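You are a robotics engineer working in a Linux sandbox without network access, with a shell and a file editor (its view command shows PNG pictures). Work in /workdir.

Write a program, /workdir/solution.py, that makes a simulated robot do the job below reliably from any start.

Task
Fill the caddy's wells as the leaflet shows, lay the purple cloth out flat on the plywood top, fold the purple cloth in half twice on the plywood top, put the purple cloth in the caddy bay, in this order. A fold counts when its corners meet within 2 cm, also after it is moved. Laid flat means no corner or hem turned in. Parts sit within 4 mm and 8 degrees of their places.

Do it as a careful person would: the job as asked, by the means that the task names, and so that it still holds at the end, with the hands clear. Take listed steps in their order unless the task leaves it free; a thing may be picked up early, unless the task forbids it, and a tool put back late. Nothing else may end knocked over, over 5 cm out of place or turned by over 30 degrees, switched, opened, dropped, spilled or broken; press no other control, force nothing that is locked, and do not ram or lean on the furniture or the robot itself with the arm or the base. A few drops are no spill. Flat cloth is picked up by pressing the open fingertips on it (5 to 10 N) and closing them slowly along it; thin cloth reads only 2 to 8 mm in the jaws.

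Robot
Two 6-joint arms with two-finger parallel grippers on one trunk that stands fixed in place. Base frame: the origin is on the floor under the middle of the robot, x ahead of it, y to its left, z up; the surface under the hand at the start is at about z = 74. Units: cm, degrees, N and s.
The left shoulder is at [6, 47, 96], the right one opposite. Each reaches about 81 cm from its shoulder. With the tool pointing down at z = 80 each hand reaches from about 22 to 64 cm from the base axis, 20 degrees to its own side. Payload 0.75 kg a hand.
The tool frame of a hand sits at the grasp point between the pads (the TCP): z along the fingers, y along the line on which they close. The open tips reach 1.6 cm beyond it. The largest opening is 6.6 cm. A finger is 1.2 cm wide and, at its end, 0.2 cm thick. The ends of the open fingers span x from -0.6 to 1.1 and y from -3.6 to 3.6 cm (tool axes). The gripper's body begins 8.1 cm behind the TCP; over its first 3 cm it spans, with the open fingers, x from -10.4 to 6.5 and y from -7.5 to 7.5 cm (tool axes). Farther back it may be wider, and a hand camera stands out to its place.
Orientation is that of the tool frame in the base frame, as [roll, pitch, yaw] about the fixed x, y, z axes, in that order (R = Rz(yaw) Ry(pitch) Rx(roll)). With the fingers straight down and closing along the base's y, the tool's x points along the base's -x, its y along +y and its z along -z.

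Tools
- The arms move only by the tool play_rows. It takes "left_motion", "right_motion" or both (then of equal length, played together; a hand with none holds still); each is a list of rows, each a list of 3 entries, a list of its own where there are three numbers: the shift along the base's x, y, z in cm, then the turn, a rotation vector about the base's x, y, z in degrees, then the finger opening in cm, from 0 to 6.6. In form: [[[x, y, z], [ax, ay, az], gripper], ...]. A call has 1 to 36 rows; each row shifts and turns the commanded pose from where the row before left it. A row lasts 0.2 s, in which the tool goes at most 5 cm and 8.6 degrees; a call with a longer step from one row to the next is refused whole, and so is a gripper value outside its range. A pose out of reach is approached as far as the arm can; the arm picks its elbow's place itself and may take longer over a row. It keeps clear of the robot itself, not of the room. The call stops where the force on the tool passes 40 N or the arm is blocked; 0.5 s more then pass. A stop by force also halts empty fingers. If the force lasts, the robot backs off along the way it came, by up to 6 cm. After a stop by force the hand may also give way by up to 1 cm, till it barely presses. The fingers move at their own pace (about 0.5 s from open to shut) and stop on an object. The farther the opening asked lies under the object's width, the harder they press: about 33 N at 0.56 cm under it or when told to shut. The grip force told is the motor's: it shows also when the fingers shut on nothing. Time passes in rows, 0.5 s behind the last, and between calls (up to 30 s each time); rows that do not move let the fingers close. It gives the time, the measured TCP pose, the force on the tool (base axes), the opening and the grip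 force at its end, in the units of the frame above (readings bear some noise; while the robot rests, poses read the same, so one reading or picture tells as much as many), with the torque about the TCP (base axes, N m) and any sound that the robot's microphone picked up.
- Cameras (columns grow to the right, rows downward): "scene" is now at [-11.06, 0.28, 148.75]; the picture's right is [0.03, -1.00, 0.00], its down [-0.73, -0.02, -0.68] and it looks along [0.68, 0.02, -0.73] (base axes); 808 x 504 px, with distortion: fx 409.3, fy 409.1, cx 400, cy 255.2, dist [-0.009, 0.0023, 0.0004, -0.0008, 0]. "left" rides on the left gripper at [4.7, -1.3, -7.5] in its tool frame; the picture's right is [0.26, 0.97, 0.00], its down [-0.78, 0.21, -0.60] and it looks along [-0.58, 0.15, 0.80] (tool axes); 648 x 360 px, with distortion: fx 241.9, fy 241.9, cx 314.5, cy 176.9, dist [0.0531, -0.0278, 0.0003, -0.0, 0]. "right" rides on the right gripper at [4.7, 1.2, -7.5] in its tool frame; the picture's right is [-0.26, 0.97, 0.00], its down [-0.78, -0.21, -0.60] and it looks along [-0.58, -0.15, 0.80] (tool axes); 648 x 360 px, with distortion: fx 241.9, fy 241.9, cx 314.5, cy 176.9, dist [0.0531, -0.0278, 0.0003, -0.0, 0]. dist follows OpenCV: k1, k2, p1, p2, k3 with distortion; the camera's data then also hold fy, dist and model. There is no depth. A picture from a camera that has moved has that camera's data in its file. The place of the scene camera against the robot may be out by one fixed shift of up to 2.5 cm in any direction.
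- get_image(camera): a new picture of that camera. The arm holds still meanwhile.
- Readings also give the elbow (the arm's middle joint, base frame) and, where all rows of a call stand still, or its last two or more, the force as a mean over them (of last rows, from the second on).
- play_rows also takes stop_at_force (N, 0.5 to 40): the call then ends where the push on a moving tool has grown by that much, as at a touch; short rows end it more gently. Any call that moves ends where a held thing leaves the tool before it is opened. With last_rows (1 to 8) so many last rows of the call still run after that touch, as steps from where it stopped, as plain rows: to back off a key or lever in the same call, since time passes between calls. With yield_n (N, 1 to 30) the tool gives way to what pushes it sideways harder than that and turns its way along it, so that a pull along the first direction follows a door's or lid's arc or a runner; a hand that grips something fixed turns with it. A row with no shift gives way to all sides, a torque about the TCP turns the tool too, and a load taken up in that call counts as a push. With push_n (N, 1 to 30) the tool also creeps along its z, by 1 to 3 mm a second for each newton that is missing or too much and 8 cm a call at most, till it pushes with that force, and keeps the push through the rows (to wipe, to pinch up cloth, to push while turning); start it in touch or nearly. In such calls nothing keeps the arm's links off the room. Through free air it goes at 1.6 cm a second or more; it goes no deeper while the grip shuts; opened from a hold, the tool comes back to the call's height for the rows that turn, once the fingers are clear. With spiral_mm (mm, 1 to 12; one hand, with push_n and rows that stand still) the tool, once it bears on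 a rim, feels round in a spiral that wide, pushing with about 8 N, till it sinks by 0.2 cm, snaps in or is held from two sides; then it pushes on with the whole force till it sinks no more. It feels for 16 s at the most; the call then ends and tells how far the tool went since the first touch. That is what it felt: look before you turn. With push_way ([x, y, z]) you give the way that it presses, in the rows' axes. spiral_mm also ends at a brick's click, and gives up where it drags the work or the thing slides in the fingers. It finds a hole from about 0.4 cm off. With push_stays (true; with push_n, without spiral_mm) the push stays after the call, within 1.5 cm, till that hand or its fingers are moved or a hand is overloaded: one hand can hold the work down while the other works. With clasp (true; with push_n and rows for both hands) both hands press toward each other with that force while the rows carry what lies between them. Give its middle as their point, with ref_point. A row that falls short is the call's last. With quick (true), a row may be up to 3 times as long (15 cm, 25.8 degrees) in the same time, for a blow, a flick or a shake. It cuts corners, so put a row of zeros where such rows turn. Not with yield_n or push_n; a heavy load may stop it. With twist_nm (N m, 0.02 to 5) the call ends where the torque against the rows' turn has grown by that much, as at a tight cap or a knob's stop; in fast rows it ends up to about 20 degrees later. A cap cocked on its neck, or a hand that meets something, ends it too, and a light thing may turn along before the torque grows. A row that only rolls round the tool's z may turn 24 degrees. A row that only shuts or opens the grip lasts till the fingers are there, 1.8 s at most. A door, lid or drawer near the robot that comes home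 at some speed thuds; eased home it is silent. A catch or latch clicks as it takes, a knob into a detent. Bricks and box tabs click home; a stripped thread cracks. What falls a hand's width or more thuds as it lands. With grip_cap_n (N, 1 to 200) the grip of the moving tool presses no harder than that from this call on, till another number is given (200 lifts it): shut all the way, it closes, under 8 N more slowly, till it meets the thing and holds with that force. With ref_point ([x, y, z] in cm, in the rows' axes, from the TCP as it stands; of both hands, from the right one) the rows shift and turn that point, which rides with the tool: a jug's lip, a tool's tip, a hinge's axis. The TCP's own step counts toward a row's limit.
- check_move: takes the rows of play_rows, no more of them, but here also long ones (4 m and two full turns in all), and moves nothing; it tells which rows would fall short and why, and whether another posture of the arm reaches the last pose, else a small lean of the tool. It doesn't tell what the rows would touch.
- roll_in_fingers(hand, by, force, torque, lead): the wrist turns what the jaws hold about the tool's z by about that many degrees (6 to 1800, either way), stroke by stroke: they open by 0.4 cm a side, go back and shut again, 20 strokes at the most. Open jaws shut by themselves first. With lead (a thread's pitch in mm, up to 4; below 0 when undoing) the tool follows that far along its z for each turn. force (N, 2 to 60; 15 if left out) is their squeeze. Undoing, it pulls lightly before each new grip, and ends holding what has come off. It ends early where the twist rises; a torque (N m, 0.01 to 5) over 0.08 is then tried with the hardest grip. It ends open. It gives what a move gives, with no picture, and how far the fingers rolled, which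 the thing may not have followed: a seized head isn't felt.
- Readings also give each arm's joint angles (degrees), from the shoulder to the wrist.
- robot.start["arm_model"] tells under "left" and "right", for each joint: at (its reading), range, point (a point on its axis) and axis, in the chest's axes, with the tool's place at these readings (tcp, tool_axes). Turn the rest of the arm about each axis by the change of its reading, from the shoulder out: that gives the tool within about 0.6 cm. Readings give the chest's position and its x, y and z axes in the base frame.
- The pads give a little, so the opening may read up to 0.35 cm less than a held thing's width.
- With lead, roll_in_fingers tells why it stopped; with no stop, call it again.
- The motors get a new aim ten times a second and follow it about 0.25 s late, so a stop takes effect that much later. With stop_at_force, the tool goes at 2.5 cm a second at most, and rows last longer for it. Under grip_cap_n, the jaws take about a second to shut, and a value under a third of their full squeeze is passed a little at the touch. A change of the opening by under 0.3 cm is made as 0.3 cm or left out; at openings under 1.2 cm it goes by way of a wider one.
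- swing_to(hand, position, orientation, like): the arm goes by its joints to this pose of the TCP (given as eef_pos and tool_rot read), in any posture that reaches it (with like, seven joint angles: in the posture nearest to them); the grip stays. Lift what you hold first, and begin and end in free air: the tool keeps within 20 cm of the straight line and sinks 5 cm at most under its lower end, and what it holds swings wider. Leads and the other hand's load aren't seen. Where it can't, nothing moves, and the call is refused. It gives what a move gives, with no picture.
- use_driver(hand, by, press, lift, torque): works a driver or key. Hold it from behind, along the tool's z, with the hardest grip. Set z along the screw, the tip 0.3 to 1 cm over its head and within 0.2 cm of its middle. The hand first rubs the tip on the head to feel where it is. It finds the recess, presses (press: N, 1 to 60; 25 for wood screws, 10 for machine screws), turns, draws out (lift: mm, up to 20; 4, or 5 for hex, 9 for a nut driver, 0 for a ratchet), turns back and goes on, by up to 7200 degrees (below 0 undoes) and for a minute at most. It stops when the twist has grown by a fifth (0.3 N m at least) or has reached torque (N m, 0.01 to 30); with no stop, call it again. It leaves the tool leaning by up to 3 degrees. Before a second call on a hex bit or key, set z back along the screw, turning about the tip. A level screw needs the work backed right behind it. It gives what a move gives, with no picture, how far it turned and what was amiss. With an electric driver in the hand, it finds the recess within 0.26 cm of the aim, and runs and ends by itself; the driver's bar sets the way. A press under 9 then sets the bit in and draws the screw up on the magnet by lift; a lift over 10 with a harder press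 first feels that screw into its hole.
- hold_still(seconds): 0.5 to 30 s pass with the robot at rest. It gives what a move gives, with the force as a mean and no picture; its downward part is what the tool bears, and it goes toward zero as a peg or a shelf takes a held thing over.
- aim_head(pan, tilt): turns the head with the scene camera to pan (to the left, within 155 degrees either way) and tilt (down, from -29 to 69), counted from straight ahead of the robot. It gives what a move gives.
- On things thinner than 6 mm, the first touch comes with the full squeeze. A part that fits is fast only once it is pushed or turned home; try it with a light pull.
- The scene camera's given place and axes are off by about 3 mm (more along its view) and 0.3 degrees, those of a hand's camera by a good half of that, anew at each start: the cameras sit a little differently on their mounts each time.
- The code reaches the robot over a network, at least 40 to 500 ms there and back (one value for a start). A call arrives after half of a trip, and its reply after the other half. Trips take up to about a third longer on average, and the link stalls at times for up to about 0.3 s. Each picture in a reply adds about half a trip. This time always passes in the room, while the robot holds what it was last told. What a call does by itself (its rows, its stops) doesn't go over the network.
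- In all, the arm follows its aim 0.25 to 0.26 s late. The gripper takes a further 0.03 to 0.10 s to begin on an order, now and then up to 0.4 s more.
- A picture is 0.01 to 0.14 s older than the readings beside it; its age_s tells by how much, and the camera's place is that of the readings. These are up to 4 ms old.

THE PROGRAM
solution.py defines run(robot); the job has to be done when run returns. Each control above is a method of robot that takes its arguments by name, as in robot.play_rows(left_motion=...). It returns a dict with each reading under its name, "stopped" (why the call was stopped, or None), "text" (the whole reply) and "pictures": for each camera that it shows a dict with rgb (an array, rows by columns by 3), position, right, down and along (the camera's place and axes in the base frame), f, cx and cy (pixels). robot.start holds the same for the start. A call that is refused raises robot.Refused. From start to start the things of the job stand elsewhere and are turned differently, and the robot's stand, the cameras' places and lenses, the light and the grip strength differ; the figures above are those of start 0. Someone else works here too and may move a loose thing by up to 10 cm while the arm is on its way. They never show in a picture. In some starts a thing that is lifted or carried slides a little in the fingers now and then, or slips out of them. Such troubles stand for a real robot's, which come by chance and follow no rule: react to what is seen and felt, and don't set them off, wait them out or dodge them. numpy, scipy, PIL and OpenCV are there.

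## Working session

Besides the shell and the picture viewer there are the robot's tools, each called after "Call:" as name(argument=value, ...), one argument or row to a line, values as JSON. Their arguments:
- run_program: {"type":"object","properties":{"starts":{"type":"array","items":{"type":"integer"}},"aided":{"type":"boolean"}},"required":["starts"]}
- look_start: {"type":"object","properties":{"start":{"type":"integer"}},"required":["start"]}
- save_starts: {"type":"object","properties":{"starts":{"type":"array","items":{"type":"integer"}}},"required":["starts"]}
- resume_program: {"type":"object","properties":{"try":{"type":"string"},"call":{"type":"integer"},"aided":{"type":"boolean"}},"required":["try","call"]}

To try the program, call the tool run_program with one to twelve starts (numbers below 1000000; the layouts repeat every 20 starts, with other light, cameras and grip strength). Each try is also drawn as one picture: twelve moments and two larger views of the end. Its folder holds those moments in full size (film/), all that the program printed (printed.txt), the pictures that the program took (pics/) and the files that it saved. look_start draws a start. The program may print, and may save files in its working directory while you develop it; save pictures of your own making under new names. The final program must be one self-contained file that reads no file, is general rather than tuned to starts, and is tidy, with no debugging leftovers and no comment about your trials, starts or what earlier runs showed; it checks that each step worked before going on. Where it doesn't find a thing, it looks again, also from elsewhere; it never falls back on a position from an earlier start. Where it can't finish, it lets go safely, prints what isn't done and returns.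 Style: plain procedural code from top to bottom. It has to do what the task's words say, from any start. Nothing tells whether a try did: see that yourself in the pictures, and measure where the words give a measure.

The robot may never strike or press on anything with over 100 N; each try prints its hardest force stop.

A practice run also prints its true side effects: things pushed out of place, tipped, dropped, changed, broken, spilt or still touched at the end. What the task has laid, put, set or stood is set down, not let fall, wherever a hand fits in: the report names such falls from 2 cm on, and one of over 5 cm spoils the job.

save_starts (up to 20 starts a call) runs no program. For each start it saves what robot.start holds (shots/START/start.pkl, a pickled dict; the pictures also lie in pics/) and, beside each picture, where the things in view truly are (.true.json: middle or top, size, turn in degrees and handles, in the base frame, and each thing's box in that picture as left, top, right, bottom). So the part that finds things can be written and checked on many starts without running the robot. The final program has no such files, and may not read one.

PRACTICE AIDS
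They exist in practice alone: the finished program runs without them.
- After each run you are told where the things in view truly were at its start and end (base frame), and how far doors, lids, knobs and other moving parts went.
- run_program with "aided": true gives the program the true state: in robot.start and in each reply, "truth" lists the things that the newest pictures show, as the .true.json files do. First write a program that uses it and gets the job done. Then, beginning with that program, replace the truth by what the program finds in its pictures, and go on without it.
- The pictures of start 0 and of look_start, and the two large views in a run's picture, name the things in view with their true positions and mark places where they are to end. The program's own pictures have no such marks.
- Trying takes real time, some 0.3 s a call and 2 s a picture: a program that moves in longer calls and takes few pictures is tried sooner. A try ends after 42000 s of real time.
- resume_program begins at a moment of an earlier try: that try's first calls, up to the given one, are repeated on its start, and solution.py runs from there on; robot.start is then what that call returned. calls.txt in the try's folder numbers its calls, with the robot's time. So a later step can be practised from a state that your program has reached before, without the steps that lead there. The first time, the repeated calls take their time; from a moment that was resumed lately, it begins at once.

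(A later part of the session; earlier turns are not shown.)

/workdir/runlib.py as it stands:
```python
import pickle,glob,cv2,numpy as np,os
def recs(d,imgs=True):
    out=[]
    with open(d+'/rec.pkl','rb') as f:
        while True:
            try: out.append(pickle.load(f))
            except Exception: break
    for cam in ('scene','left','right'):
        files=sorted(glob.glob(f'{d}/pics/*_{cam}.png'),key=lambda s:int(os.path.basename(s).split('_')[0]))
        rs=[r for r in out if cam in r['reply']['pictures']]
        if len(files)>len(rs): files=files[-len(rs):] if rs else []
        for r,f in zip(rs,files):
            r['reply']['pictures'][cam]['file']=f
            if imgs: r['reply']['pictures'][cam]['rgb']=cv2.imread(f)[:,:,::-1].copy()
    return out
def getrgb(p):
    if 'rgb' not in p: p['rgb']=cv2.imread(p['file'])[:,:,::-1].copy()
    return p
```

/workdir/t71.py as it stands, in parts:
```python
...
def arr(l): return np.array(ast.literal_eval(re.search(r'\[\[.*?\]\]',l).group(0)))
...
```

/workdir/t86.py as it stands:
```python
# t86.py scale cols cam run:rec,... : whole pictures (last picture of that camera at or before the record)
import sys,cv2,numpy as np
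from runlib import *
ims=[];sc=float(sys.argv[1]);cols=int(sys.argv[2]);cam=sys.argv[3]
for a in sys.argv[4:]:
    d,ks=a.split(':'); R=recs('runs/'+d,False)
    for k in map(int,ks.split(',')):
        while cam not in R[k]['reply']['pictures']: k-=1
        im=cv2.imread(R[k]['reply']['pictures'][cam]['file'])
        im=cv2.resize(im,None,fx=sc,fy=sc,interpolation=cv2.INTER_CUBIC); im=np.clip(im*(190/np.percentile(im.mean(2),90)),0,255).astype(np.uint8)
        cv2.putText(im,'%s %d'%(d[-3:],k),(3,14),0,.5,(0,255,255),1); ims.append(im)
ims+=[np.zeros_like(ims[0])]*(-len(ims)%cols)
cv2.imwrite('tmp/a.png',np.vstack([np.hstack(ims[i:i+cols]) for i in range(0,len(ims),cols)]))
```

```bash
cd /workdir && for s in 203 200 201 214; do echo == $s; sed -n '/GAPS flat/,/STRIP/p' runs/064_start$s/log.txt | cut -c1-230; done; grep -h -A8 "FLAPS over" runs/064_*/log.txt runs/058_*/log.txt runs/04[45]*/log.txt | grep -E "FLAPS over|CURLING" | sed -E 's/.*over left tip (\[[^]]*\]).*/\1/; s/.*outer (\[[^]]*\]).*corner (\[[^]]*\]) edge err (.*)/   \1 \2 \3/' | paste -sd' ' | sed 's/\] *\[\([0-9.]*, [0-9.]*, 7[0-9]\.\)/]\n[\1/g; s/\([0-9]\) \[\([0-9.]*, [0-9.]*, 7[0-9]\.\)/\1\n[\2/g' | cut -c1-140 | head -60
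```

```text
== 203
[243 558 812] GAPS flat [28.9, 29.2, 29.6, 29.0, 41.0, 41.6] [[17.8, 36.8, 74.1], [46.7, 37.5, 74.5], [47.4, 8.5, 74.2], [18.2, 7.2, 74.3]] top 74.7
[246 570 818] hem right -15.07 14.53 [-15.02, -15.05] width 29.6
[248 574 821] hem left -14.68 15.22 [15.21, 15.1] width 29.91
[248 574 821] SPOT right [32.87, 8.73] to corners [31.84, 31.89, 14.51, 14.77]
[248 574 821] SPOT left [32.45, 36.27] to corners [14.67, 14.29, 31.56, 32.41]
[250 578 824] touch [[0.03, 0.02, 0.69], [0.22, -0.23, 0.59]]
[251 580 828] touch [[-0.09, 0.0, 0.65], [-0.04, 0.08, 0.77]]
[252 589 855] gathered [([32.54, 36.19, 74.65], 0.7, [-0.3, 0.5, 15.2]), ([32.97, 9.64, 74.36], 0.76, [-1.6, -4.0, 13.1])]
[252 589 855] FLAPS gathered 1 left tip [32.5, 36.2, 74.7] hold 0.7 A[-13.0, 1.1, 0.0] B[12.8, 1.0, 0.4] top 76.3
[252 589 855] FLAPS gathered 1 right tip [33.0, 9.6, 74.4] hold 0.76 C[12.9, -1.7, 0.1] D[-12.5, -2.0, 0.2] top 76.3
[253 591 861] lifted [[0.1, -0.1, -0.3], [0.1, 0.1, -1.2]]
[254 593 865] lifted [[-0.1, -0.0, -0.1], [0.0, -0.2, -0.4]]
[254 593 865] FLAPS tent 1 left tip [32.4, 36.2, 75.4] hold 0.2 A[-12.7, -0.1, 0.0] B[13.2, 0.7, 0.4] top 76.7
[254 593 865] FLAPS tent 1 right tip [32.9, 9.0, 75.2] hold 0.22 C[12.7, -1.2, 0.1] D[-11.6, -2.2, 0.1] top 76.7
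[255 597 876] carried [([51.3, 37.0, 89.3], 0.2), ([50.9, 10.1, 88.5], 0.22)]
[255 597 876] FLAPS hang 1 left tip [51.3, 37.0, 89.3] hold 0.2 A[-0.6, 0.1, 1.4] B[-0.2, 0.4, 1.3] top 90.2
[255 597 876] FLAPS hang 1 right tip [50.9, 10.1, 88.5] hold 0.22 C[-0.3, -1.1, 2.4] D[-1.4, -2.0, 2.5] top 90.2
[256 601 885] carried [([28.8, 37.3, 75.1], 0.2), ([28.6, 10.1, 75.2], 0.22)]
[256 601 885] FLAPS laid 1 left tip [28.8, 37.3, 75.1] hold 0.2 A[12.3, -0.3, 0.0] B[13.3, 0.6, 0.4] top 76.4
[256 601 885] FLAPS laid 1 right tip [28.6, 10.1, 75.2] hold 0.22 C[12.9, -1.4, 0.1] D[11.0, -2.9, 0.0] top 76.4
[261 614 898] GAPS fold1 [1.4, 2.4, 29.7, 29.1, 28.2, 30.7] [[41.3, 37.0, 74.1], [42.3, 37.9, 74.5], [41.6, 8.8, 74.2], [39.7, 7.3, 74.1]] top 75.9
[263 618 900] box (array([34.93709661, 22.81684396]), np.float64(-0.9536887086061301), array([15.28380104, 30.99662124])) 0.51
[263 618 900] STRIP (array([34.93709661, 22.81684396]), np.float64(-0.9536887086061301), array([15.28380104, 30.99662124]))
== 200
[262 570 880] GAPS flat [29.3, 29.5, 28.8, 29.1, 41.3, 41.3] [[52.4, 3.2, 74.1], [51.1, 32.5, 74.5], [22.0, 31.2, 74.4], [23.6, 1.7, 74.5]] top 74.9
[265 580 886] hem right -14.85 14.74 [-14.98, -14.86] width 29.6
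[267 584 889] hem left -14.87 14.89 [14.79, 14.66] width 29.76
[267 584 889] SPOT right [38.12, 3.74] to corners [14.28, 31.59, 31.88, 14.66]
[267 584 889] SPOT left [36.77, 30.79] to corners [31.67, 14.44, 14.78, 31.89]
[269 588 891] touch [[0.1, -0.22, 0.64], [0.26, -0.08, 0.72]]
[270 590 894] touch [[-0.12, 0.01, 0.65], [0.06, -0.02, 0.7]]
[271 591 897] touch [[0.14, -0.07, 0.66], [-0.19, -0.14, 0.5]]
[272 593 899] touch [[-0.12, -0.02, 0.61], [0.03, -0.21, 0.47]]
[273 602 924] gathered [([36.76, 30.75, 74.19], 0.66, [-2.7, 0.7, 14.1]), ([38.47, 4.19, 74.42], 0.24, [-3.2, -4.2, 12.6])]
[273 602 924] FLAPS gathered 1 left tip [36.8, 30.8, 74.2] hold 0.66 B[13.1, 0.4, 0.4] C[-13.0, 1.7, 0.2] top 75.9
[273 602 924] FLAPS gathered 1 right tip [38.5, 4.2, 74.4] hold 0.24 A[10.1, -2.2, 0.0] D[-12.9, -1.5, 0.4] top 75.9
[274 603 928] lifted [[-0.3, -0.2, -0.3], [0.1, -0.3, -1.1]]
[275 604 931] lifted [[-0.0, 0.0, -0.1], [0.0, -0.1, 0.1]]
[275 604 931] FLAPS tent 1 left tip [36.7, 30.8, 75.4] hold 0.17 B[12.9, 0.2, 0.4] C[-13.2, 1.5, 0.2] top 76.7
[275 604 931] FLAPS tent 1 right tip [38.3, 3.9, 75.6] hold 0.24 A[10.7, -2.2, 0.0] D[-12.8, -1.2, 0.4] top 76.7
[276 608 940] carried [([51.4, 31.7, 89.1], 0.17), ([50.8, 4.8, 87.7], 0.24)]
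[276 608 940] FLAPS hang 1 left tip [51.4, 31.7, 89.1] hold 0.17 B[-0.7, 1.4, 1.8] C[-1.5, 1.9, 1.7] top 90.3
[276 608 940] FLAPS hang 1 right tip [50.8, 4.8, 87.7] hold 0.24 A[-1.5, -1.0, 1.1] D[-1.6, -0.4, 0.8] top 90.3
[277 612 950] carried [([29.0, 31.9, 75.0], 0.17), ([28.6, 4.9, 74.9], 0.24)]
[277 612 950] FLAPS laid 1 left tip [29.0, 31.9, 75.0] hold 0.17 B[13.0, 0.3, 0.6] C[11.9, 1.5, 0.0] top 76.0
[277 612 950] FLAPS laid 1 right tip [28.6, 4.9, 74.9] hold 0.24 A[11.5, -2.4, 0.0] D[12.9, -1.5, 0.0] top 76.0
[282 624 962] GAPS fold1 [29.5, 29.7, 1.6, 1.8, 30.6, 28.5] [[40.2, 2.6, 74.1], [42.2, 32.0, 74.7], [41.0, 33.2, 74.1], [41.5, 3.5, 74.1]] top 75.5
[284 628 965] box (array([34.62396208, 17.86462389]), np.float64(-2.266262739920332), array([15.07729616, 30.51387379])) 0.51
[284 628 965] STRIP (array([34.62396208, 17.86462389]), np.float64(-2.266262739920332), array([15.07729616, 30.51387379]))
== 201
[145 302 369] GAPS flat [29.1, 28.6, 29.1, 29.0, 41.1, 40.9] [[28.5, 33.2, 74.2], [30.2, 4.1, 74.2], [59.2, 5.8, 74.2], [57.6, 34.4, 74.3]] top 75.0
[148 313 376] hem right -14.77 14.85 [-14.83, -14.94] width 29.62
[150 317 379] hem left -15.17 14.57 [15.18, 15.09] width 29.74
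[150 317 379] SPOT right [45.09, 6.06] to corners [31.81, 15.07, 14.06, 30.93]
[150 317 379] SPOT left [43.35, 32.99] to corners [14.9, 31.79, 31.48, 14.27]
[152 321 381] touch [[0.1, -0.03, 0.9], [0.15, -0.04, 0.63]]
[153 323 385] touch [[-0.13, 0.2, 0.76], [0.21, 0.17, 0.59]]
[154 324 387] touch [[0.11, 0.05, 0.78], [-0.03, -0.05, 0.55]]
[155 333 421] gathered [([43.56, 32.92, 74.3], 0.72, [-6.1, 2.7, 14.1]), ([45.34, 6.83, 74.46], 0.24, [-8.4, -8.7, 11.8])]
[155 333 421] FLAPS gathered 1 left tip [43.6, 32.9, 74.3] hold 0.72 A[-13.2, 1.3, 0.2] D[12.3, 1.2, 0.2] top 75.6
[155 333 421] FLAPS gathered 1 right tip [45.3, 6.8, 74.5] hold 0.24 B[-12.9, -2.1, 0.1] C[12.5, -1.7, 0.1] top 75.6
[156 335 429] lifted [[0.1, 0.2, -0.4], [0.1, 0.2, -1.3]]
[157 337 433] lifted [[-0.2, 0.1, -0.2], [0.1, -0.3, -0.8]]
[158 338 437] lifted [[0.1, -0.1, 0.1], [0.0, -0.0, 0.1]]
[158 338 437] FLAPS tent 1 left tip [43.5, 32.8, 75.6] hold 0.2 A[-13.6, 0.9, 0.2] D[12.3, 1.3, 0.2] top 76.9
[158 338 437] FLAPS tent 1 right tip [45.3, 6.4, 75.8] hold 0.24 B[-12.9, -1.9, 0.1] C[12.7, -1.2, 0.1] top 76.9
[159 341 449] carried [([53.6, 34.1, 88.8], 0.2), ([53.1, 7.4, 88.6], 0.24)]
[159 341 449] FLAPS hang 1 left tip [53.6, 34.1, 88.8] hold 0.2 A[-1.1, 1.0, 0.5] D[-0.8, 0.3, 1.0] top 89.8
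[159 341 449] FLAPS hang 1 right tip [53.1, 7.4, 88.6] hold 0.24 B[0.1, -1.3, 1.2] C[0.7, -1.7, 1.6] top 89.8
[160 345 465] carried [([31.1, 34.2, 75.1], 0.2), ([30.8, 7.5, 75.4], 0.23)]
[160 345 465] FLAPS laid 1 left tip [31.1, 34.2, 75.1] hold 0.2 A[12.9, 1.0, 0.0] D[13.0, 0.5, 0.5] top 76.3
[160 345 465] FLAPS laid 1 right tip [30.8, 7.5, 75.4] hold 0.23 B[12.7, -1.9, 0.0] C[12.8, -1.7, 0.6] top 76.3
[165 358 483] GAPS fold1 [29.7, 29.0, 0.6, 0.6, 29.5, 29.2] [[44.1, 35.3, 74.1], [43.6, 5.6, 74.1], [43.7, 5.8, 74.7], [44.2, 34.8, 74.5]] top 75.2
[167 362 486] box (array([37.05051416, 20.47312037]), np.float64(-1.0768487519527108), array([15.1928275, 30.197431 ])) 0.5
[167 362 486] STRIP (array([37.05051416, 20.47312037]), np.float64(-1.0768487519527108), array([15.1928275, 30.197431 ]))
== 214
[145 292 387] GAPS flat [28.8, 29.4, 28.5, 29.4, 41.1, 41.0] [[53.6, 40.0, 74.4], [24.8, 39.6, 74.5], [25.3, 10.2, 74.4], [54.7, 11.5, 74.1]] top 74.9
[148 302 394] hem right -14.96 14.7 [-14.68, -14.96] width 29.66
[150 306 397] hem left -15.19 14.28 [14.72, 14.78] width 29.47
[150 306 397] SPOT right [40.04, 12.59] to corners [30.6, 31.02, 14.92, 14.71]
[150 306 397] SPOT left [39.26, 39.04] to corners [14.38, 14.46, 32.03, 31.57]
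[152 310 400] touch [[0.07, 0.16, 0.65], [0.36, 0.06, 0.64]]
[153 312 403] touch [[-0.01, 0.09, 0.68], [-0.05, -0.04, 0.69]]
[154 320 441] gathered [([39.4, 39.07, 74.27], 0.7, [-1.5, 1.1, 12.9]), ([40.23, 13.53, 74.71], 0.19, [2.9, 3.7, 11.9])]
[154 320 441] FLAPS gathered 1 left tip [39.4, 39.1, 74.3] hold 0.7 A[12.9, 1.3, 0.3] B[-12.8, 1.1, 0.4] top 76.0
[154 320 441] FLAPS gathered 1 right tip [40.2, 13.5, 74.7] hold 0.19 C[-13.0, -3.0, 0.3] D[12.9, -2.2, 0.1] top 76.0
[155 322 445] lifted [[0.0, 0.3, -0.3], [0.1, 0.4, -1.1]]
[156 323 451] lifted [[0.0, 0.0, -0.0], [0.0, -0.3, -1.0]]
[157 324 456] lifted [[0.1, -0.0, 0.1], [0.1, -0.2, -0.4]]
[157 324 456] FLAPS tent 1 left tip [39.4, 39.0, 75.6] hold 0.21 A[12.8, 1.0, 0.3] B[-13.1, 0.8, 0.4] top 76.7
[157 324 456] FLAPS tent 1 right tip [40.2, 12.8, 75.4] hold 0.19 C[-13.0, -2.4, 0.3] D[13.0, -1.6, 0.0] top 76.7
[158 328 472] carried [([51.5, 40.0, 88.8], 0.21), ([51.5, 13.9, 89.1], 0.19)]
[158 328 472] FLAPS hang 1 left tip [51.5, 40.0, 88.8] hold 0.21 A[0.0, 0.5, 1.4] B[-0.7, 0.5, 1.2] top 90.1
[158 328 472] FLAPS hang 1 right tip [51.5, 13.9, 89.1] hold 0.19 C[0.6, -1.8, 1.3] D[3.0, -1.5, 2.3] top 90.1
[159 332 489] carried [([29.1, 40.1, 75.0], 0.21), ([29.0, 14.1, 75.7], 0.19)]
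[159 332 489] FLAPS laid 1 left tip [29.1, 40.1, 75.0] hold 0.21 A[13.2, 0.8, 0.5] B[12.9, 1.2, 0.0] top 76.5
[159 332 489] FLAPS laid 1 right tip [29.0, 14.1, 75.7] hold 0.19 C[13.0, -2.6, 0.0] D[13.1, -2.3, 0.5] top 76.5
[164 345 510] GAPS fold1 [0.7, 0.5, 29.1, 29.8, 29.4, 29.5] [[42.3, 40.9, 74.6], [42.0, 41.3, 74.1], [42.0, 11.5, 74.1], [42.1, 11.8, 74.5]] top 75.5
[166 348 512] box (array([35.19489045, 26.61433592]), np.float64(-0.6985377120497436), array([15.33087408, 30.16755874])) 0.49
[166 348 512] STRIP (array([35.19489045, 26.61433592]), np.float64(-0.6985377120497436), array([15.33087408, 30.16755874]))
[44.6, 62.4, 74.2]    [44.47, 0.67, -0.78] [-0.28, 1.85, -5.8] -0.15    [44.55, 0.4, -1.86] [-1.16, 0.55, -3.1] -0.15
[46.7, 67.9, 74.7]
[47.5, 66.7, 74.5]
[48.0, 70.1, 74.9]    [48.1, 0.64, -0.1] [0.65, 1.05, -6.1] 0.95    [48.21, 0.21, -1.2] [0.13, 1.15, -3.0] 0.95
[48.6, 70.3, 74.9]    [48.62, 0.48, -0.08] [0.63, -0.05, -6.5] 0.95    [48.67, 0.25, -1.2] [0.08, 1.05, -3.1] 0.95
[49.4, 70.2, 74.8]    [49.49, 0.47, -0.09] [0.66, 0.05, -6.6] 0.85    [49.51, 0.12, -1.17] [0.14, 1.15, -2.8] 0.85
[50.4, 70.1, 74.9]    [50.14, 0.63, -0.07] [0.51, -0.05, -6.7] 0.95    [50.24, 0.21, -1.16] [-0.3, 0.75, -3.5] 0.95
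[50.9, 70.2, 74.9]    [50.84, 0.56, -0.08] [0.7, 0.15, -7.1] 0.85    [50.96, 0.32, -1.19] [-0.31, 1.05, -3.2] 0.85
[47.1, 70.2, 74.9]    [46.87, 0.58, -0.08] [0.58, 0.15, -6.8] 0.95    [46.99, 0.1, -1.18] [-0.35, 0.55, -3.6] 0.95
[47.0, 68.6, 74.9]
[44.4, 68.7, 74.9]
[50.9, 68.0, 74.1]    [50.55, 0.7, -0.85] [0.71, 0.95, -4.2] -0.35    [50.68, 0.61, -1.89] [0.17, 0.35, -2.1] -0.35
[47.4, 67.7, 74.1]
[50.1, 67.1, 74.2]
[49.9, 67.2, 74.3]
[43.0, 58.9, 74.6]    [43.06, 0.6, -0.41] [-0.7, -0.4, -0.9] 0.5    [42.99, -0.14, -1.5] [-0.32, -0.4, -1.1] 0.5
[43.7, 58.4, 74.5]    [43.55, 0.61, -0.41] [-0.28, -0.3, -1.4] 0.5    [43.53, -0.13, -1.52] [-0.57, -0.9, 0.3] 0.5
[42.9, 58.6, 74.6]    [43.09, 0.77, -0.38] [-1.72, 0.5, -5.9] 0.4    [43.0, 0.03, -1.48] [-1.24, -0.3, -6.1] 0.4
[53.9, 64.4, 74.6]    [53.54, 0.69, -0.39] [0.5, -0.8, -4.2] 0.5    [53.76, 0.48, -1.51] [0.18, -0.4, -2.0] 0.5
[47.7, 63.1, 74.3]
[40.7, 69.3, 74.5]    [40.5, 0.65, -0.43] [-1.47, 2.25, -5.4] 0.35    [40.57, 0.22, -1.5] [-1.74, 1.95, -2.4] 0.35
[40.0, 69.2, 74.5]    [39.75, 0.96, -0.38] [-1.22, 1.25, -6.7] 0.35    [39.7, 0.26, -1.49] [-1.37, 0.75, -4.8] 0.35
[47.8, 69.3, 74.5]    [47.33, 0.85, -0.48] [1.1, 1.5, -4.7] 0.6    [47.48, 0.38, -1.55] [-0.45, 0.0, -1.7] 0.6
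[44.6, 69.0, 74.5]    [44.15, 0.65, -0.45] [-0.12, 1.5, -4.3] 0.4    [43.97, 0.07, -1.43] [-0.54, -0.4, -2.6] 0.4
[49.2, 68.9, 74.1]    [48.78, 1.08, -0.86] [1.59, 2.3, -5.2] -0.0    [48.81, 0.73, -1.88] [0.46, 0.1, -3.3] -0.0
[50.5, 68.3, 74.1]    [50.26, 0.88, -0.88] [-0.78, 0.9, -5.0] -0.3    [50.52, 0.39, -1.93] [-1.34, 0.4, -2.0] -0.3
[51.9, 69.8, 74.4]    [51.46, 0.82, -0.58] [1.86, -0.65, -3.3] 0.45    [51.48, 0.69, -1.68] [1.13, 0.15, -1.4] 0.45
[53.8, 59.7, 74.3]
[48.6, 59.7, 74.3]    [48.53, 0.57, -0.61] [-0.26, 1.4, -4.3] 0.1    [48.66, 0.27, -1.73] [0.01, 0.9, -2.1] 0.1
[48.8, 59.3, 74.3]    [48.49, 0.5, -0.62] [0.29, 1.0, -4.2] 0.1    [48.64, 0.25, -1.73] [0.03, 0.9, -2.9] 0.1
[49.2, 59.6, 74.3]    [48.88, 0.67, -0.62] [0.09, 1.1, -4.7] 0.1    [48.97, 0.27, -1.76] [0.1, 0.9, -2.2] 0.1
[49.5, 59.6, 74.3]    [49.3, 0.68, -0.61] [0.18, 0.9, -4.5] 0.1    [49.47, 0.31, -1.75] [0.31, 0.6, -2.7] 0.1
[46.3, 59.2, 74.5]
[46.1, 58.9, 74.5]
[46.6, 59.2, 74.6]    [46.15, 0.61, -0.41] [0.17, -0.05, -3.1] 0.55    [46.29, 0.01, -1.48] [0.13, -0.45, -2.0] 0.55
[47.4, 59.2, 74.5]    [47.1, 0.63, -0.38] [0.02, -0.55, -4.1] 0.55    [47.36, 0.11, -1.48] [0.07, -0.45, -2.8] 0.55
[49.1, 58.7, 74.5]
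[45.6, 58.5, 74.5]
[49.1, 59.2, 74.6]
[44.5, 63.5, 74.2]    [44.3, 0.7, -0.7] [-0.35, 1.1, -5.5] 0.0    [44.5, 0.33, -1.79] [-0.64, 0.1, -2.9] 0.0
[57.4, 62.0, 74.2]    [57.06, 0.71, -0.76] [0.17, 0.05, -3.0] 0.05    [57.33, 0.55, -1.9] [0.3, 0.05, -2.1] 0.05
[56.9, 61.7, 74.2]
[56.5, 61.7, 74.2]    [56.25, 0.76, -0.77] [-0.82, 0.15, -2.3] -0.05    [56.55, 0.57, -1.91] [-0.31, 0.15, -0.1] -0.05
[50.3, 62.0, 74.2]
[55.0, 61.7, 74.2]
[55.4, 62.0, 74.2]
[52.4, 62.1, 74.2]
[43.2, 69.5, 74.4]
[43.8, 61.7, 74.2]    [44.07, 0.57, -0.78] [-2.02, 0.45, -4.4] -0.25    [44.02, 0.33, -1.82] [-2.66, 0.35, -2.8] -0.25
[49.6, 62.8, 74.4]    [49.77, 0.82, -0.61] [-2.17, 1.25, -5.0] 0.05    [49.95, 0.38, -1.72] [-1.75, 1.45, -1.2] 0.05
[47.1, 71.1, 74.1]    [46.78, 0.92, -0.87] [0.07, 2.38, -4.7] 0.02    [46.9, 0.42, -1.97] [0.15, 0.28, -1.7] 0.02
[45.3, 67.9, 74.5]    [45.06, 0.85, -0.5] [0.24, 0.28, -5.3] 0.52    [45.03, 0.24, -1.59] [-0.24, -0.32, -2.0] 0.52
[47.5, 66.8, 74.3]
[49.2, 67.5, 74.3]    [48.76, 0.67, -0.66] [1.14, 1.42, -4.9] 0.58    [48.9, 0.43, -1.77] [1.0, 0.32, -1.5] 0.58
[46.8, 68.1, 74.2]
[50.5, 68.3, 74.2]    [50.02, 0.84, -0.79] [-0.44, 2.72, -4.7] -0.12    [50.12, 0.41, -1.81] [-1.54, 0.32, -1.8] -0.12
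[51.2, 68.3, 74.1]
[54.6, 58.4, 74.3]
[50.3, 59.0, 74.6]
[51.1, 69.3, 74.1]    [50.88, 0.85, -0.86] [-0.34, 1.22, -4.3] -0.22    [50.95, 0.43, -1.91] [-0.51, 0.32, -1.7] -0.22
```

```bash
cd /workdir && python3 t86.py 0.95 3 left 064_start200:260,262,284 064_start203:241,243,263 064_start201:143,145,167
```

```text
(no output)
```

View /workdir/tmp/a.png

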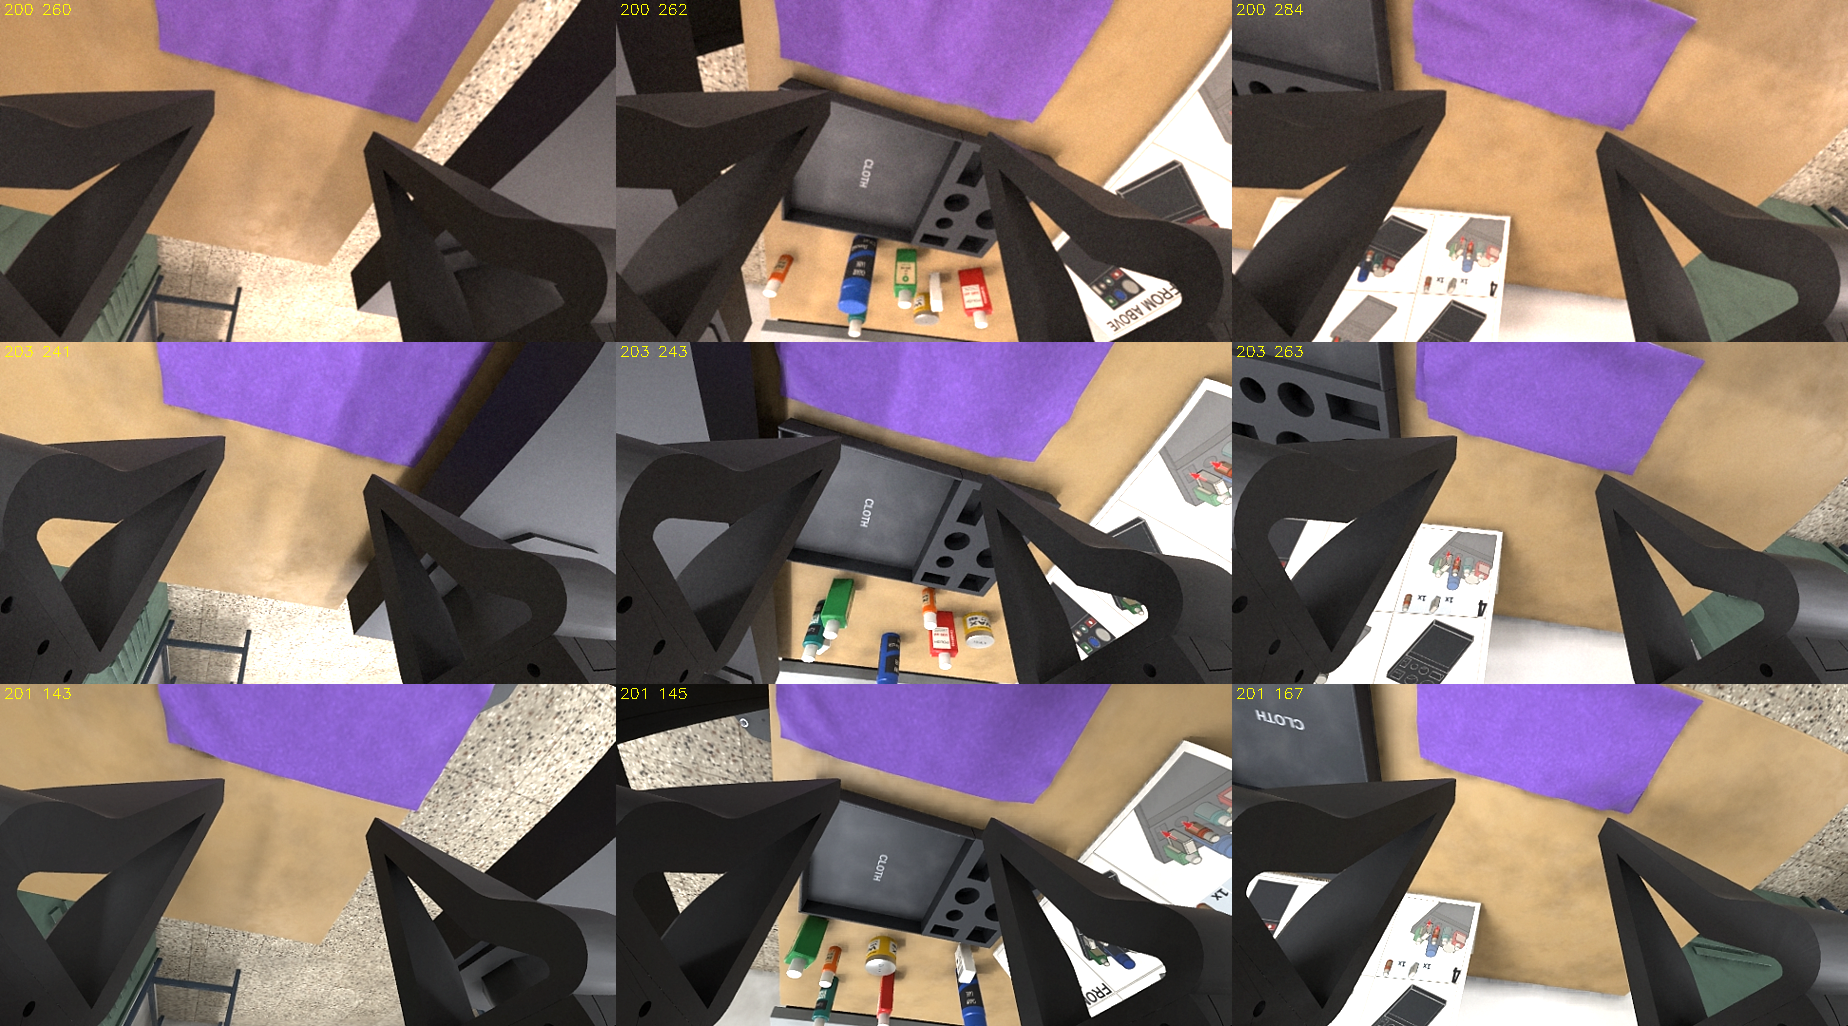

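```bash
cd /workdir && cat > t118.py <<'E'
# fold 1: far minus near corner (length from the pinch, outward shift) at each stage, for each hand; strip sizes
import re,ast,glob,sys,numpy as np
from t71 import arr
for d in sorted(sum([glob.glob('runs/%s_start*'%r) for r in sys.argv[1:]],[])):
    L=open(d+'/log.txt').read().split('\n');st={};pos={};strip=meas=None
    for l in L:
        if 'GAPS flat' in l:
            c=arr(l);m=c.mean(0);pos={('F' if c[i,0]>m[0] else 'N')+('L' if c[i,1]>m[1] else 'R'):'ABCD'[i] for i in range(4)};st={};meas=None;flat=c
        m=re.search(r'FLAPS (gathered 1|tent 1|hang 1|laid 1) (\w+) tip (\[.*?\]) hold ([\d.]+) (.*) top',l)
        if m: st[m[1][:4],m[2][0].upper()]=({k:np.array(ast.literal_eval(v)) for k,v in re.findall(r'([A-D])(\[.*?\])',m[5])},ast.literal_eval(m[3]),float(m[4]))
        if 'STRIP' in l: strip=[float(x) for x in re.findall(r'[\d.]+',l.split('array')[-1])]
        if 'measures [' in l and st and meas is None: meas=ast.literal_eval(l[l.index('measures')+9:])
        if 'GAPS fold1' in l: f1=arr(l)
    if ('laid','R') not in st or len(pos)<4: continue
    out=d[14:]+' '+pos['FL']
    for h,s in (('R',-1),('L',1)):
        out+=' |'+h
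        for k in ('gath','tent','hang','laid'):
            C,tip,hold=st[k,h]
            try: f,n=C[pos['F'+h]],C[pos['N'+h]]
            except KeyError: out+='     ?     ';continue
            e={'gath':f[0]+n[0],'tent':f[0]+n[0],'hang':n[2]-f[2],'laid':f[0]-n[0]}[k]
            out+=' %4.1f,%4.1f '%(e,s*(f[1]-n[1]))
        out+='len %4.1f out %.1f h %.2f/%.2f'%(max(f[0],n[0]),s*(f[1]+n[1])/2,st['gath',h][2],hold)
    print(out,np.round(strip,1),np.round(meas,1))
E
python3 t118.py 044 045 058 064
```

```text
140 A |R -0.4,-0.4  -0.6,-0.4  -0.3,-0.3   0.2,-0.0 len 13.1 out 1.9 h 0.22/0.22 |L -0.1, 0.7  -0.5, 0.6   0.7, 1.3   1.2, 1.5 len 13.0 out 0.6 h 0.22/0.22 [15.3 30. ] [15.4 30.2]
141 B |R -0.4, 0.6  -0.3, 0.6  -0.2, 1.1   0.5, 0.3 len 13.0 out 2.1 h 0.19/0.19 |L -0.4,-0.6  -0.1,-0.4  -0.3,-0.4   0.6,-0.2 len 13.1 out 1.1 h 0.24/0.22 [15.1 30.2] [15.1 30.1]
142 A |R -1.0,-0.6  -0.7,-0.7  -1.6,-0.4   0.3,-0.8 len 12.6 out 2.3 h 0.19/0.19 |L  0.0, 0.3  -0.5, 0.5  -0.4, 0.7   0.4, 0.4 len 13.1 out 1.0 h 0.67/0.19 [15.4 30.2] [14.7 30.2]
143 B |R  0.3,-0.3   0.1,-0.5   0.3, 0.4   1.2,-0.1 len 13.1 out 1.9 h 0.21/0.19 |L -0.6, 0.0  -0.5, 0.2  -0.3,-0.8   0.2,-0.2 len 13.0 out 0.8 h 0.21/0.21 [15.4 30.3] [14.9 30. ]
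144 D |R -0.1, 0.8  -0.1, 0.4   0.3, 0.1   0.6, 0.5 len 13.1 out 2.6 h 0.20/0.20 |L -0.2,-0.5   0.0,-0.3   0.3,-0.2   0.6,-0.5 len 13.2 out 1.9 h 0.24/0.24 [15.2 30.1] [14.8 30.1]
145 D |R  0.3,-0.4  -0.1,-0.3   0.4, 0.8   2.5,-0.3 len 13.0 out 2.5 h 0.25/0.23 |L -0.1, 0.5   0.0, 0.4   0.0,-0.3   0.5, 0.1 len 13.3 out 0.6 h 0.77/0.22 [15.5 30.4] [14.9 30.1]
146 A |R -0.4,-0.0  -0.3, 0.1  -0.1,-0.1   0.3, 0.1 len 13.3 out 1.1 h 0.25/0.25 |L -0.5, 0.5  -0.1, 0.6  -0.3, 0.7   0.7, 0.2 len 13.1 out 1.4 h 0.25/0.25 [15.1 30.2] [15.1 30.2]
147 A |R -0.1,-0.3   0.0,-0.1  -0.9,-0.3   0.1,-0.2 len 13.1 out 1.7 h 0.23/0.21 |L -0.2,-0.1  -0.4,-0.3   0.1, 0.1   0.8, 0.0 len 13.2 out 1.1 h 0.21/0.21 [15.3 30.2] [14.9 30.1]
148 B |R -0.2,-0.4   0.0,-0.2  -0.7, 0.8   0.3, 0.2 len 12.9 out 2.4 h 0.22/0.22 |L -0.4, 0.3   0.4, 0.1  -0.1,-0.4   0.6,-0.2 len 13.5 out 0.7 h 0.70/0.22 [15.2 30.2] [15. 30.]
149 A |R -0.3,-0.7   0.0,-0.4  -0.5,-0.6   0.2,-0.4 len 13.1 out 2.0 h 0.23/0.23 |L  0.1, 0.6   0.4, 0.3   0.2, 0.1   0.7, 0.3 len 13.4 out 1.5 h 0.21/0.21 [14.7 30.3] [14.9 30.4]
150 A |R  0.1,-0.5   0.0,-0.1  -0.4,-0.8   0.1, 0.1 len 13.4 out 1.6 h 0.24/0.23 |L -0.4, 0.2  -0.4,-0.2   0.1,-0.4   0.8,-0.2 len 13.1 out 1.1 h 0.68/0.20 [15.1 30. ] [15.2 30. ]
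152 B |R  0.2, 0.6   0.0, 0.5   0.2, 0.6   0.7, 0.5 len 13.0 out 1.1 h 0.24/0.24 |L  0.1,-0.7   0.4,-0.7   0.1,-0.3   0.4,-0.5 len 13.4 out 1.1 h 0.20/0.20 [15.  30.5] [14.9 30.2]
153 A |R  0.0,-0.2   0.6,-0.4  -0.1,-0.2   0.1,-0.2 len 13.5 out 1.3 h 0.24/0.24 |L -0.3, 0.1  -0.3, 0.3   0.0, 0.0   0.6, 0.0 len 13.3 out 1.5 h 0.21/0.21 [15.2 29.9] [15.1 30.1]
154 C |R -1.3,-1.0  -1.6,-0.6  -4.6,-1.1  -2.7,-0.5 len 12.6 out 2.6 h 0.20/0.22 |L  0.5, 0.4   0.6,-0.1   0.2,-0.6   0.6,-0.4 len 13.6 out 0.7 h 0.24/0.24 [15.1 29.9] [15.3 29.9]
155 D |R  0.3, 0.1   0.1, 0.1   0.1, 0.8  -0.1, 0.1 len 13.4 out 0.9 h 0.25/0.25 |L -0.9,-0.4  -0.8,-0.4  -1.2,-1.8  -1.0,-1.7 len 12.6 out 0.8 h 0.22/0.22 [15.3 30.4] [14.9 30. ]
156 A |R -0.7, 0.1  -0.5,-0.1  -0.8,-0.0   0.0,-0.2 len 13.2 out 2.1 h 0.82/0.22 |L  0.0, 0.0  -0.4, 0.0   0.0, 1.1   0.7, 0.1 len 13.1 out 1.6 h 0.22/0.21 [14.9 30. ] [15.2 30.1]
157 B |R -0.1,-0.3   0.4,-0.4   0.1,-0.3   0.3,-0.0 len 12.9 out 2.4 h 0.23/0.23 |L -1.4, 0.4  -1.2, 0.5  -1.3,-1.4   0.2,-0.2 len 12.7 out 0.7 h 0.86/0.20 [15. 30.] [15.  29.9]
158 D |R  0.3, 0.4   0.3, 0.4   0.5, 1.3   1.8, 1.7 len 13.3 out 1.1 h 0.24/0.22 |L  0.2,-0.3   0.6,-0.3   0.1,-0.1   0.6,-0.3 len 13.5 out 1.4 h 0.20/0.20 [15.2 30. ] [15.2 29.9]
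159 D |R -0.5, 0.2  -0.4, 0.2   0.2,-0.0   0.4, 0.2 len 13.1 out 2.6 h 0.21/0.21 |L -0.9,-0.2  -0.9, 0.1  -0.3,-0.1   0.4,-0.2 len 13.0 out 1.3 h 0.87/0.24 [15.2 30.1] [15.1 29.8]
160 C |R -0.7,-0.3   0.0,-0.4  -0.8,-0.4  -0.2,-0.6 len 12.9 out 1.4 h 0.25/0.25 |L  0.0, 0.1  -0.1, 0.1   0.6, 0.6   0.4,-0.1 len 13.1 out 1.4 h 0.23/0.23 [15.4 30.2] [15.2 30.2]
161 B |R -0.2,-0.0  -0.2,-0.0   0.0, 0.9   0.4, 0.1 len 13.1 out 2.2 h 0.21/0.18 |L -0.6,-0.3  -0.7,-0.3  -0.2,-0.7   0.4,-0.6 len 12.9 out 1.1 h 0.21/0.21 [15.2 30. ] [14.8 30. ]
162 D |R  0.2,-0.1  -0.1,-0.1  -0.6, 0.6   0.2, 0.2 len 13.5 out 2.2 h 0.22/0.20 |L  0.5,-0.1   0.0,-0.1   0.0,-0.4   0.6,-0.4 len 13.7 out 1.0 h 0.22/0.22 [14.6 30.2] [14.6 30.2]
163 C |R -0.8,-0.0  -0.8,-0.0  -0.7,-0.8   0.3,-0.1 len 13.0 out 1.9 h 0.23/0.23 |L -0.2, 0.3  -0.1, 0.3   0.3, 0.5   0.5, 0.1 len 13.2 out 1.1 h 0.73/0.23 [15.1 30.2] [14.8 30. ]
165 C |R  0.2,-1.0  -0.5,-0.7  -0.7,-0.7   0.2,-0.5 len 13.1 out 1.6 h 0.69/0.20 |L  0.2, 0.6   0.2,-0.2   0.3, 0.3   0.7,-0.1 len 13.5 out 0.9 h 0.20/0.20 [15.4 30. ] [15.1 30. ]
168 A |R -0.5,-0.3  -0.1,-0.0  -1.0,-0.4   0.7,-0.5 len 13.0 out 2.5 h 0.67/0.22 |L  0.2, 0.1   0.2,-0.1   0.0, 0.2   0.4, 0.2 len 13.6 out 0.7 h 0.70/0.22 [15.3 30.3] [14.8 30.4]
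169 D |R  0.1, 0.2   0.0,-0.1  -0.2, 0.4   0.3,-0.0 len 13.2 out 2.1 h 0.24/0.23 |L  0.8,-0.1   0.7, 0.4   0.6,-0.2   0.3,-0.1 len 13.3 out 1.2 h 0.83/0.23 [15.4 30.2] [15.2 30.1]
171 A |R -0.1,-0.8  -0.4,-0.8  -1.5,-0.1  -0.9,-0.8 len 13.0 out 2.1 h 0.21/0.21 |L  0.7, 0.7   0.7, 0.5   0.0, 0.3   0.5, 0.4 len 13.7 out 1.1 h 0.23/0.23 [15.3 30.3] [14.6 30.3]
172 C |R -0.8,-0.3  -0.7,-0.3  -1.1,-0.1  -0.1,-0.7 len 12.8 out 1.1 h 0.23/0.23 |L  0.3, 0.2   0.2, 0.2   0.2, 0.6   0.7, 0.3 len 13.2 out 1.2 h 0.23/0.23 [15.2 30.2] [15.2 30.5]
174 D |R -1.1, 0.4  -0.7, 0.5  -2.4,-0.1  -1.2, 0.6 len 12.8 out 2.6 h 0.25/0.25 |L  0.6,-0.4   0.5,-0.4   0.1,-0.7   0.6,-0.6 len 13.6 out 0.7 h 0.25/0.25 [15.1 30.3] [15.2 30.2]
177 B |R  0.0,-0.2   0.6,-0.3   0.6, 0.2   0.3, 0.6 len 13.5 out 2.2 h 0.81/0.21 |L  0.1, 0.2  -0.2, 0.4   0.3,-0.8   0.8,-0.6 len 13.2 out 0.9 h 0.67/0.16 [15.2 30.2] [14.8 30.1]
178 B |R -1.4, 1.0  -1.8, 0.9   0.3, 0.2  -0.7, 0.5 len 12.3 out 2.6 h 0.23/0.24 |L -0.4,-1.3  -0.1,-1.4  -0.8,-0.4   0.1,-1.0 len 13.0 out 0.3 h 0.20/0.20 [15.2 30.3] [15.3 29.9]
180 B |R -2.3, 1.1  -1.8, 1.1  -0.5, 0.4  -0.5, 0.4 len 12.2 out 2.2 h 0.22/0.22 |L  0.4,-1.4   0.3,-1.0  -0.7,-0.4   0.2,-0.6 len 13.3 out 0.6 h 0.73/0.17 [15.1 30.5] [15.  30.3]
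183 B |R  0.3, 0.6   0.4, 0.5   0.8, 1.1   0.6, 0.4 len 13.6 out 1.4 h 0.30/0.30 |L  0.0,-0.6   0.2,-0.3   0.0,-0.7   0.6,-0.3 len 13.5 out 1.1 h 0.23/0.23 [15.3 30.5] [14.6 30.3]
200 B |R -2.8, 0.7  -2.1, 1.0  -0.3, 0.6  -1.4, 0.9 len 12.9 out 1.9 h 0.24/0.24 |L  0.1,-1.3  -0.3,-1.3  -0.1,-0.5   1.1,-1.2 len 13.0 out 0.9 h 0.66/0.17 [15.1 30.5] [15.  30.5]
201 D |R -0.4,-0.4  -0.2,-0.7  -0.4, 0.4   0.1,-0.2 len 12.8 out 1.8 h 0.24/0.23 |L -0.9,-0.1  -1.3, 0.4  -0.5,-0.7   0.1,-0.5 len 13.0 out 0.8 h 0.72/0.20 [15.2 30.2] [15.1 30. ]
203 B |R  0.4,-0.3   1.1,-1.0   0.1,-0.9   1.9,-1.5 len 12.9 out 2.1 h 0.76/0.22 |L -0.2,-0.1   0.5, 0.8   0.1, 0.3   1.0, 0.9 len 13.3 out 0.1 h 0.70/0.20 [15.3 31. ] [15.2 30.9]
205 D |R -0.1,-0.3  -0.6, 0.1  -0.4,-0.0  -0.1,-0.3 len 13.2 out 0.8 h 0.70/0.23 |L -0.5,-0.5  -0.4,-0.7  -0.3,-0.5   0.3,-0.7 len 13.0 out 0.8 h 0.73/0.21 [15.3 30.1] [15.  30.1]
207 D |R  0.0, 0.7   0.2, 0.5  -0.3, 0.7   0.4, 0.2 len 13.3 out 2.0 h 0.25/0.25 |L -1.0,-1.7  -0.8,-1.2  -0.6,-1.0  -0.1,-1.1 len 12.6 out 0.1 h 0.22/0.22 [15.2 30.3] [14.9 30. ]
208 B |R  0.0,-0.2  -0.1, 0.1  -0.5, 0.5   0.3, 0.1 len 12.9 out 2.2 h 0.23/0.23 |L -0.2, 0.4  -0.2, 0.0  -0.2,-0.4   0.4,-0.5 len 12.9 out 0.4 h 0.70/0.23 [15.3 30.2] [14.9 30.2]
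209 D |R  0.1,-0.2   0.4,-0.3  -0.3, 0.5   0.3, 0.2 len 13.1 out 2.4 h 0.65/0.20 |L -0.2,-0.2  -0.2, 0.0  -0.4,-0.6   0.0,-0.8 len 12.8 out 0.7 h 0.72/0.23 [15.5 30.3] [15.  30.1]
211 C |R -0.5,-1.0  -0.6,-1.0  -1.0,-0.4   0.0,-0.7 len 12.9 out 1.6 h 0.25/0.25 |L  0.2,-0.1  -0.8,-0.2  -0.4, 0.1   0.2,-0.6 len 13.1 out 0.8 h 0.87/0.25 [15.1 30.2] [15.1 30.1]
214 A |R -0.1,-0.8   0.0,-0.8  -1.0,-0.3   0.1,-0.3 len 13.1 out 2.5 h 0.19/0.19 |L  0.1, 0.2  -0.3, 0.2  -0.2, 0.0   0.3,-0.4 len 13.2 out 1.0 h 0.70/0.21 [15.3 30.2] [15.  30.3]
215 D |R -0.1, 0.2  -1.0,-0.2   0.2,-0.0  -0.1,-0.1 len 13.0 out 0.9 h 0.65/0.23 |L -0.5,-0.6  -1.2,-0.3  -0.6, 0.0   0.2,-0.2 len 13.0 out 0.8 h 0.76/0.23 [15.3 30.3] [15.2 30.1]
217 B |R  0.3,-0.8  -0.3,-0.4  -0.5, 0.5   0.0,-0.1 len 13.0 out 2.2 h 0.22/0.22 |L -0.9, 0.4  -0.4,-0.1  -0.6,-0.8   0.3,-0.5 len 13.3 out 0.8 h 0.22/0.22 [15.1 30.2] [14.8 30.1]
218 A |R  0.3,-1.4   0.0,-1.3  -1.2,-0.9  -0.1,-0.7 len 13.5 out 0.8 h 0.70/0.22 |L  0.7, 0.5   0.5, 0.5  -0.4, 0.2   0.0,-0.2 len 13.3 out 1.2 h 0.70/0.22 [15.3 30.2] [15.1 30.2]
```

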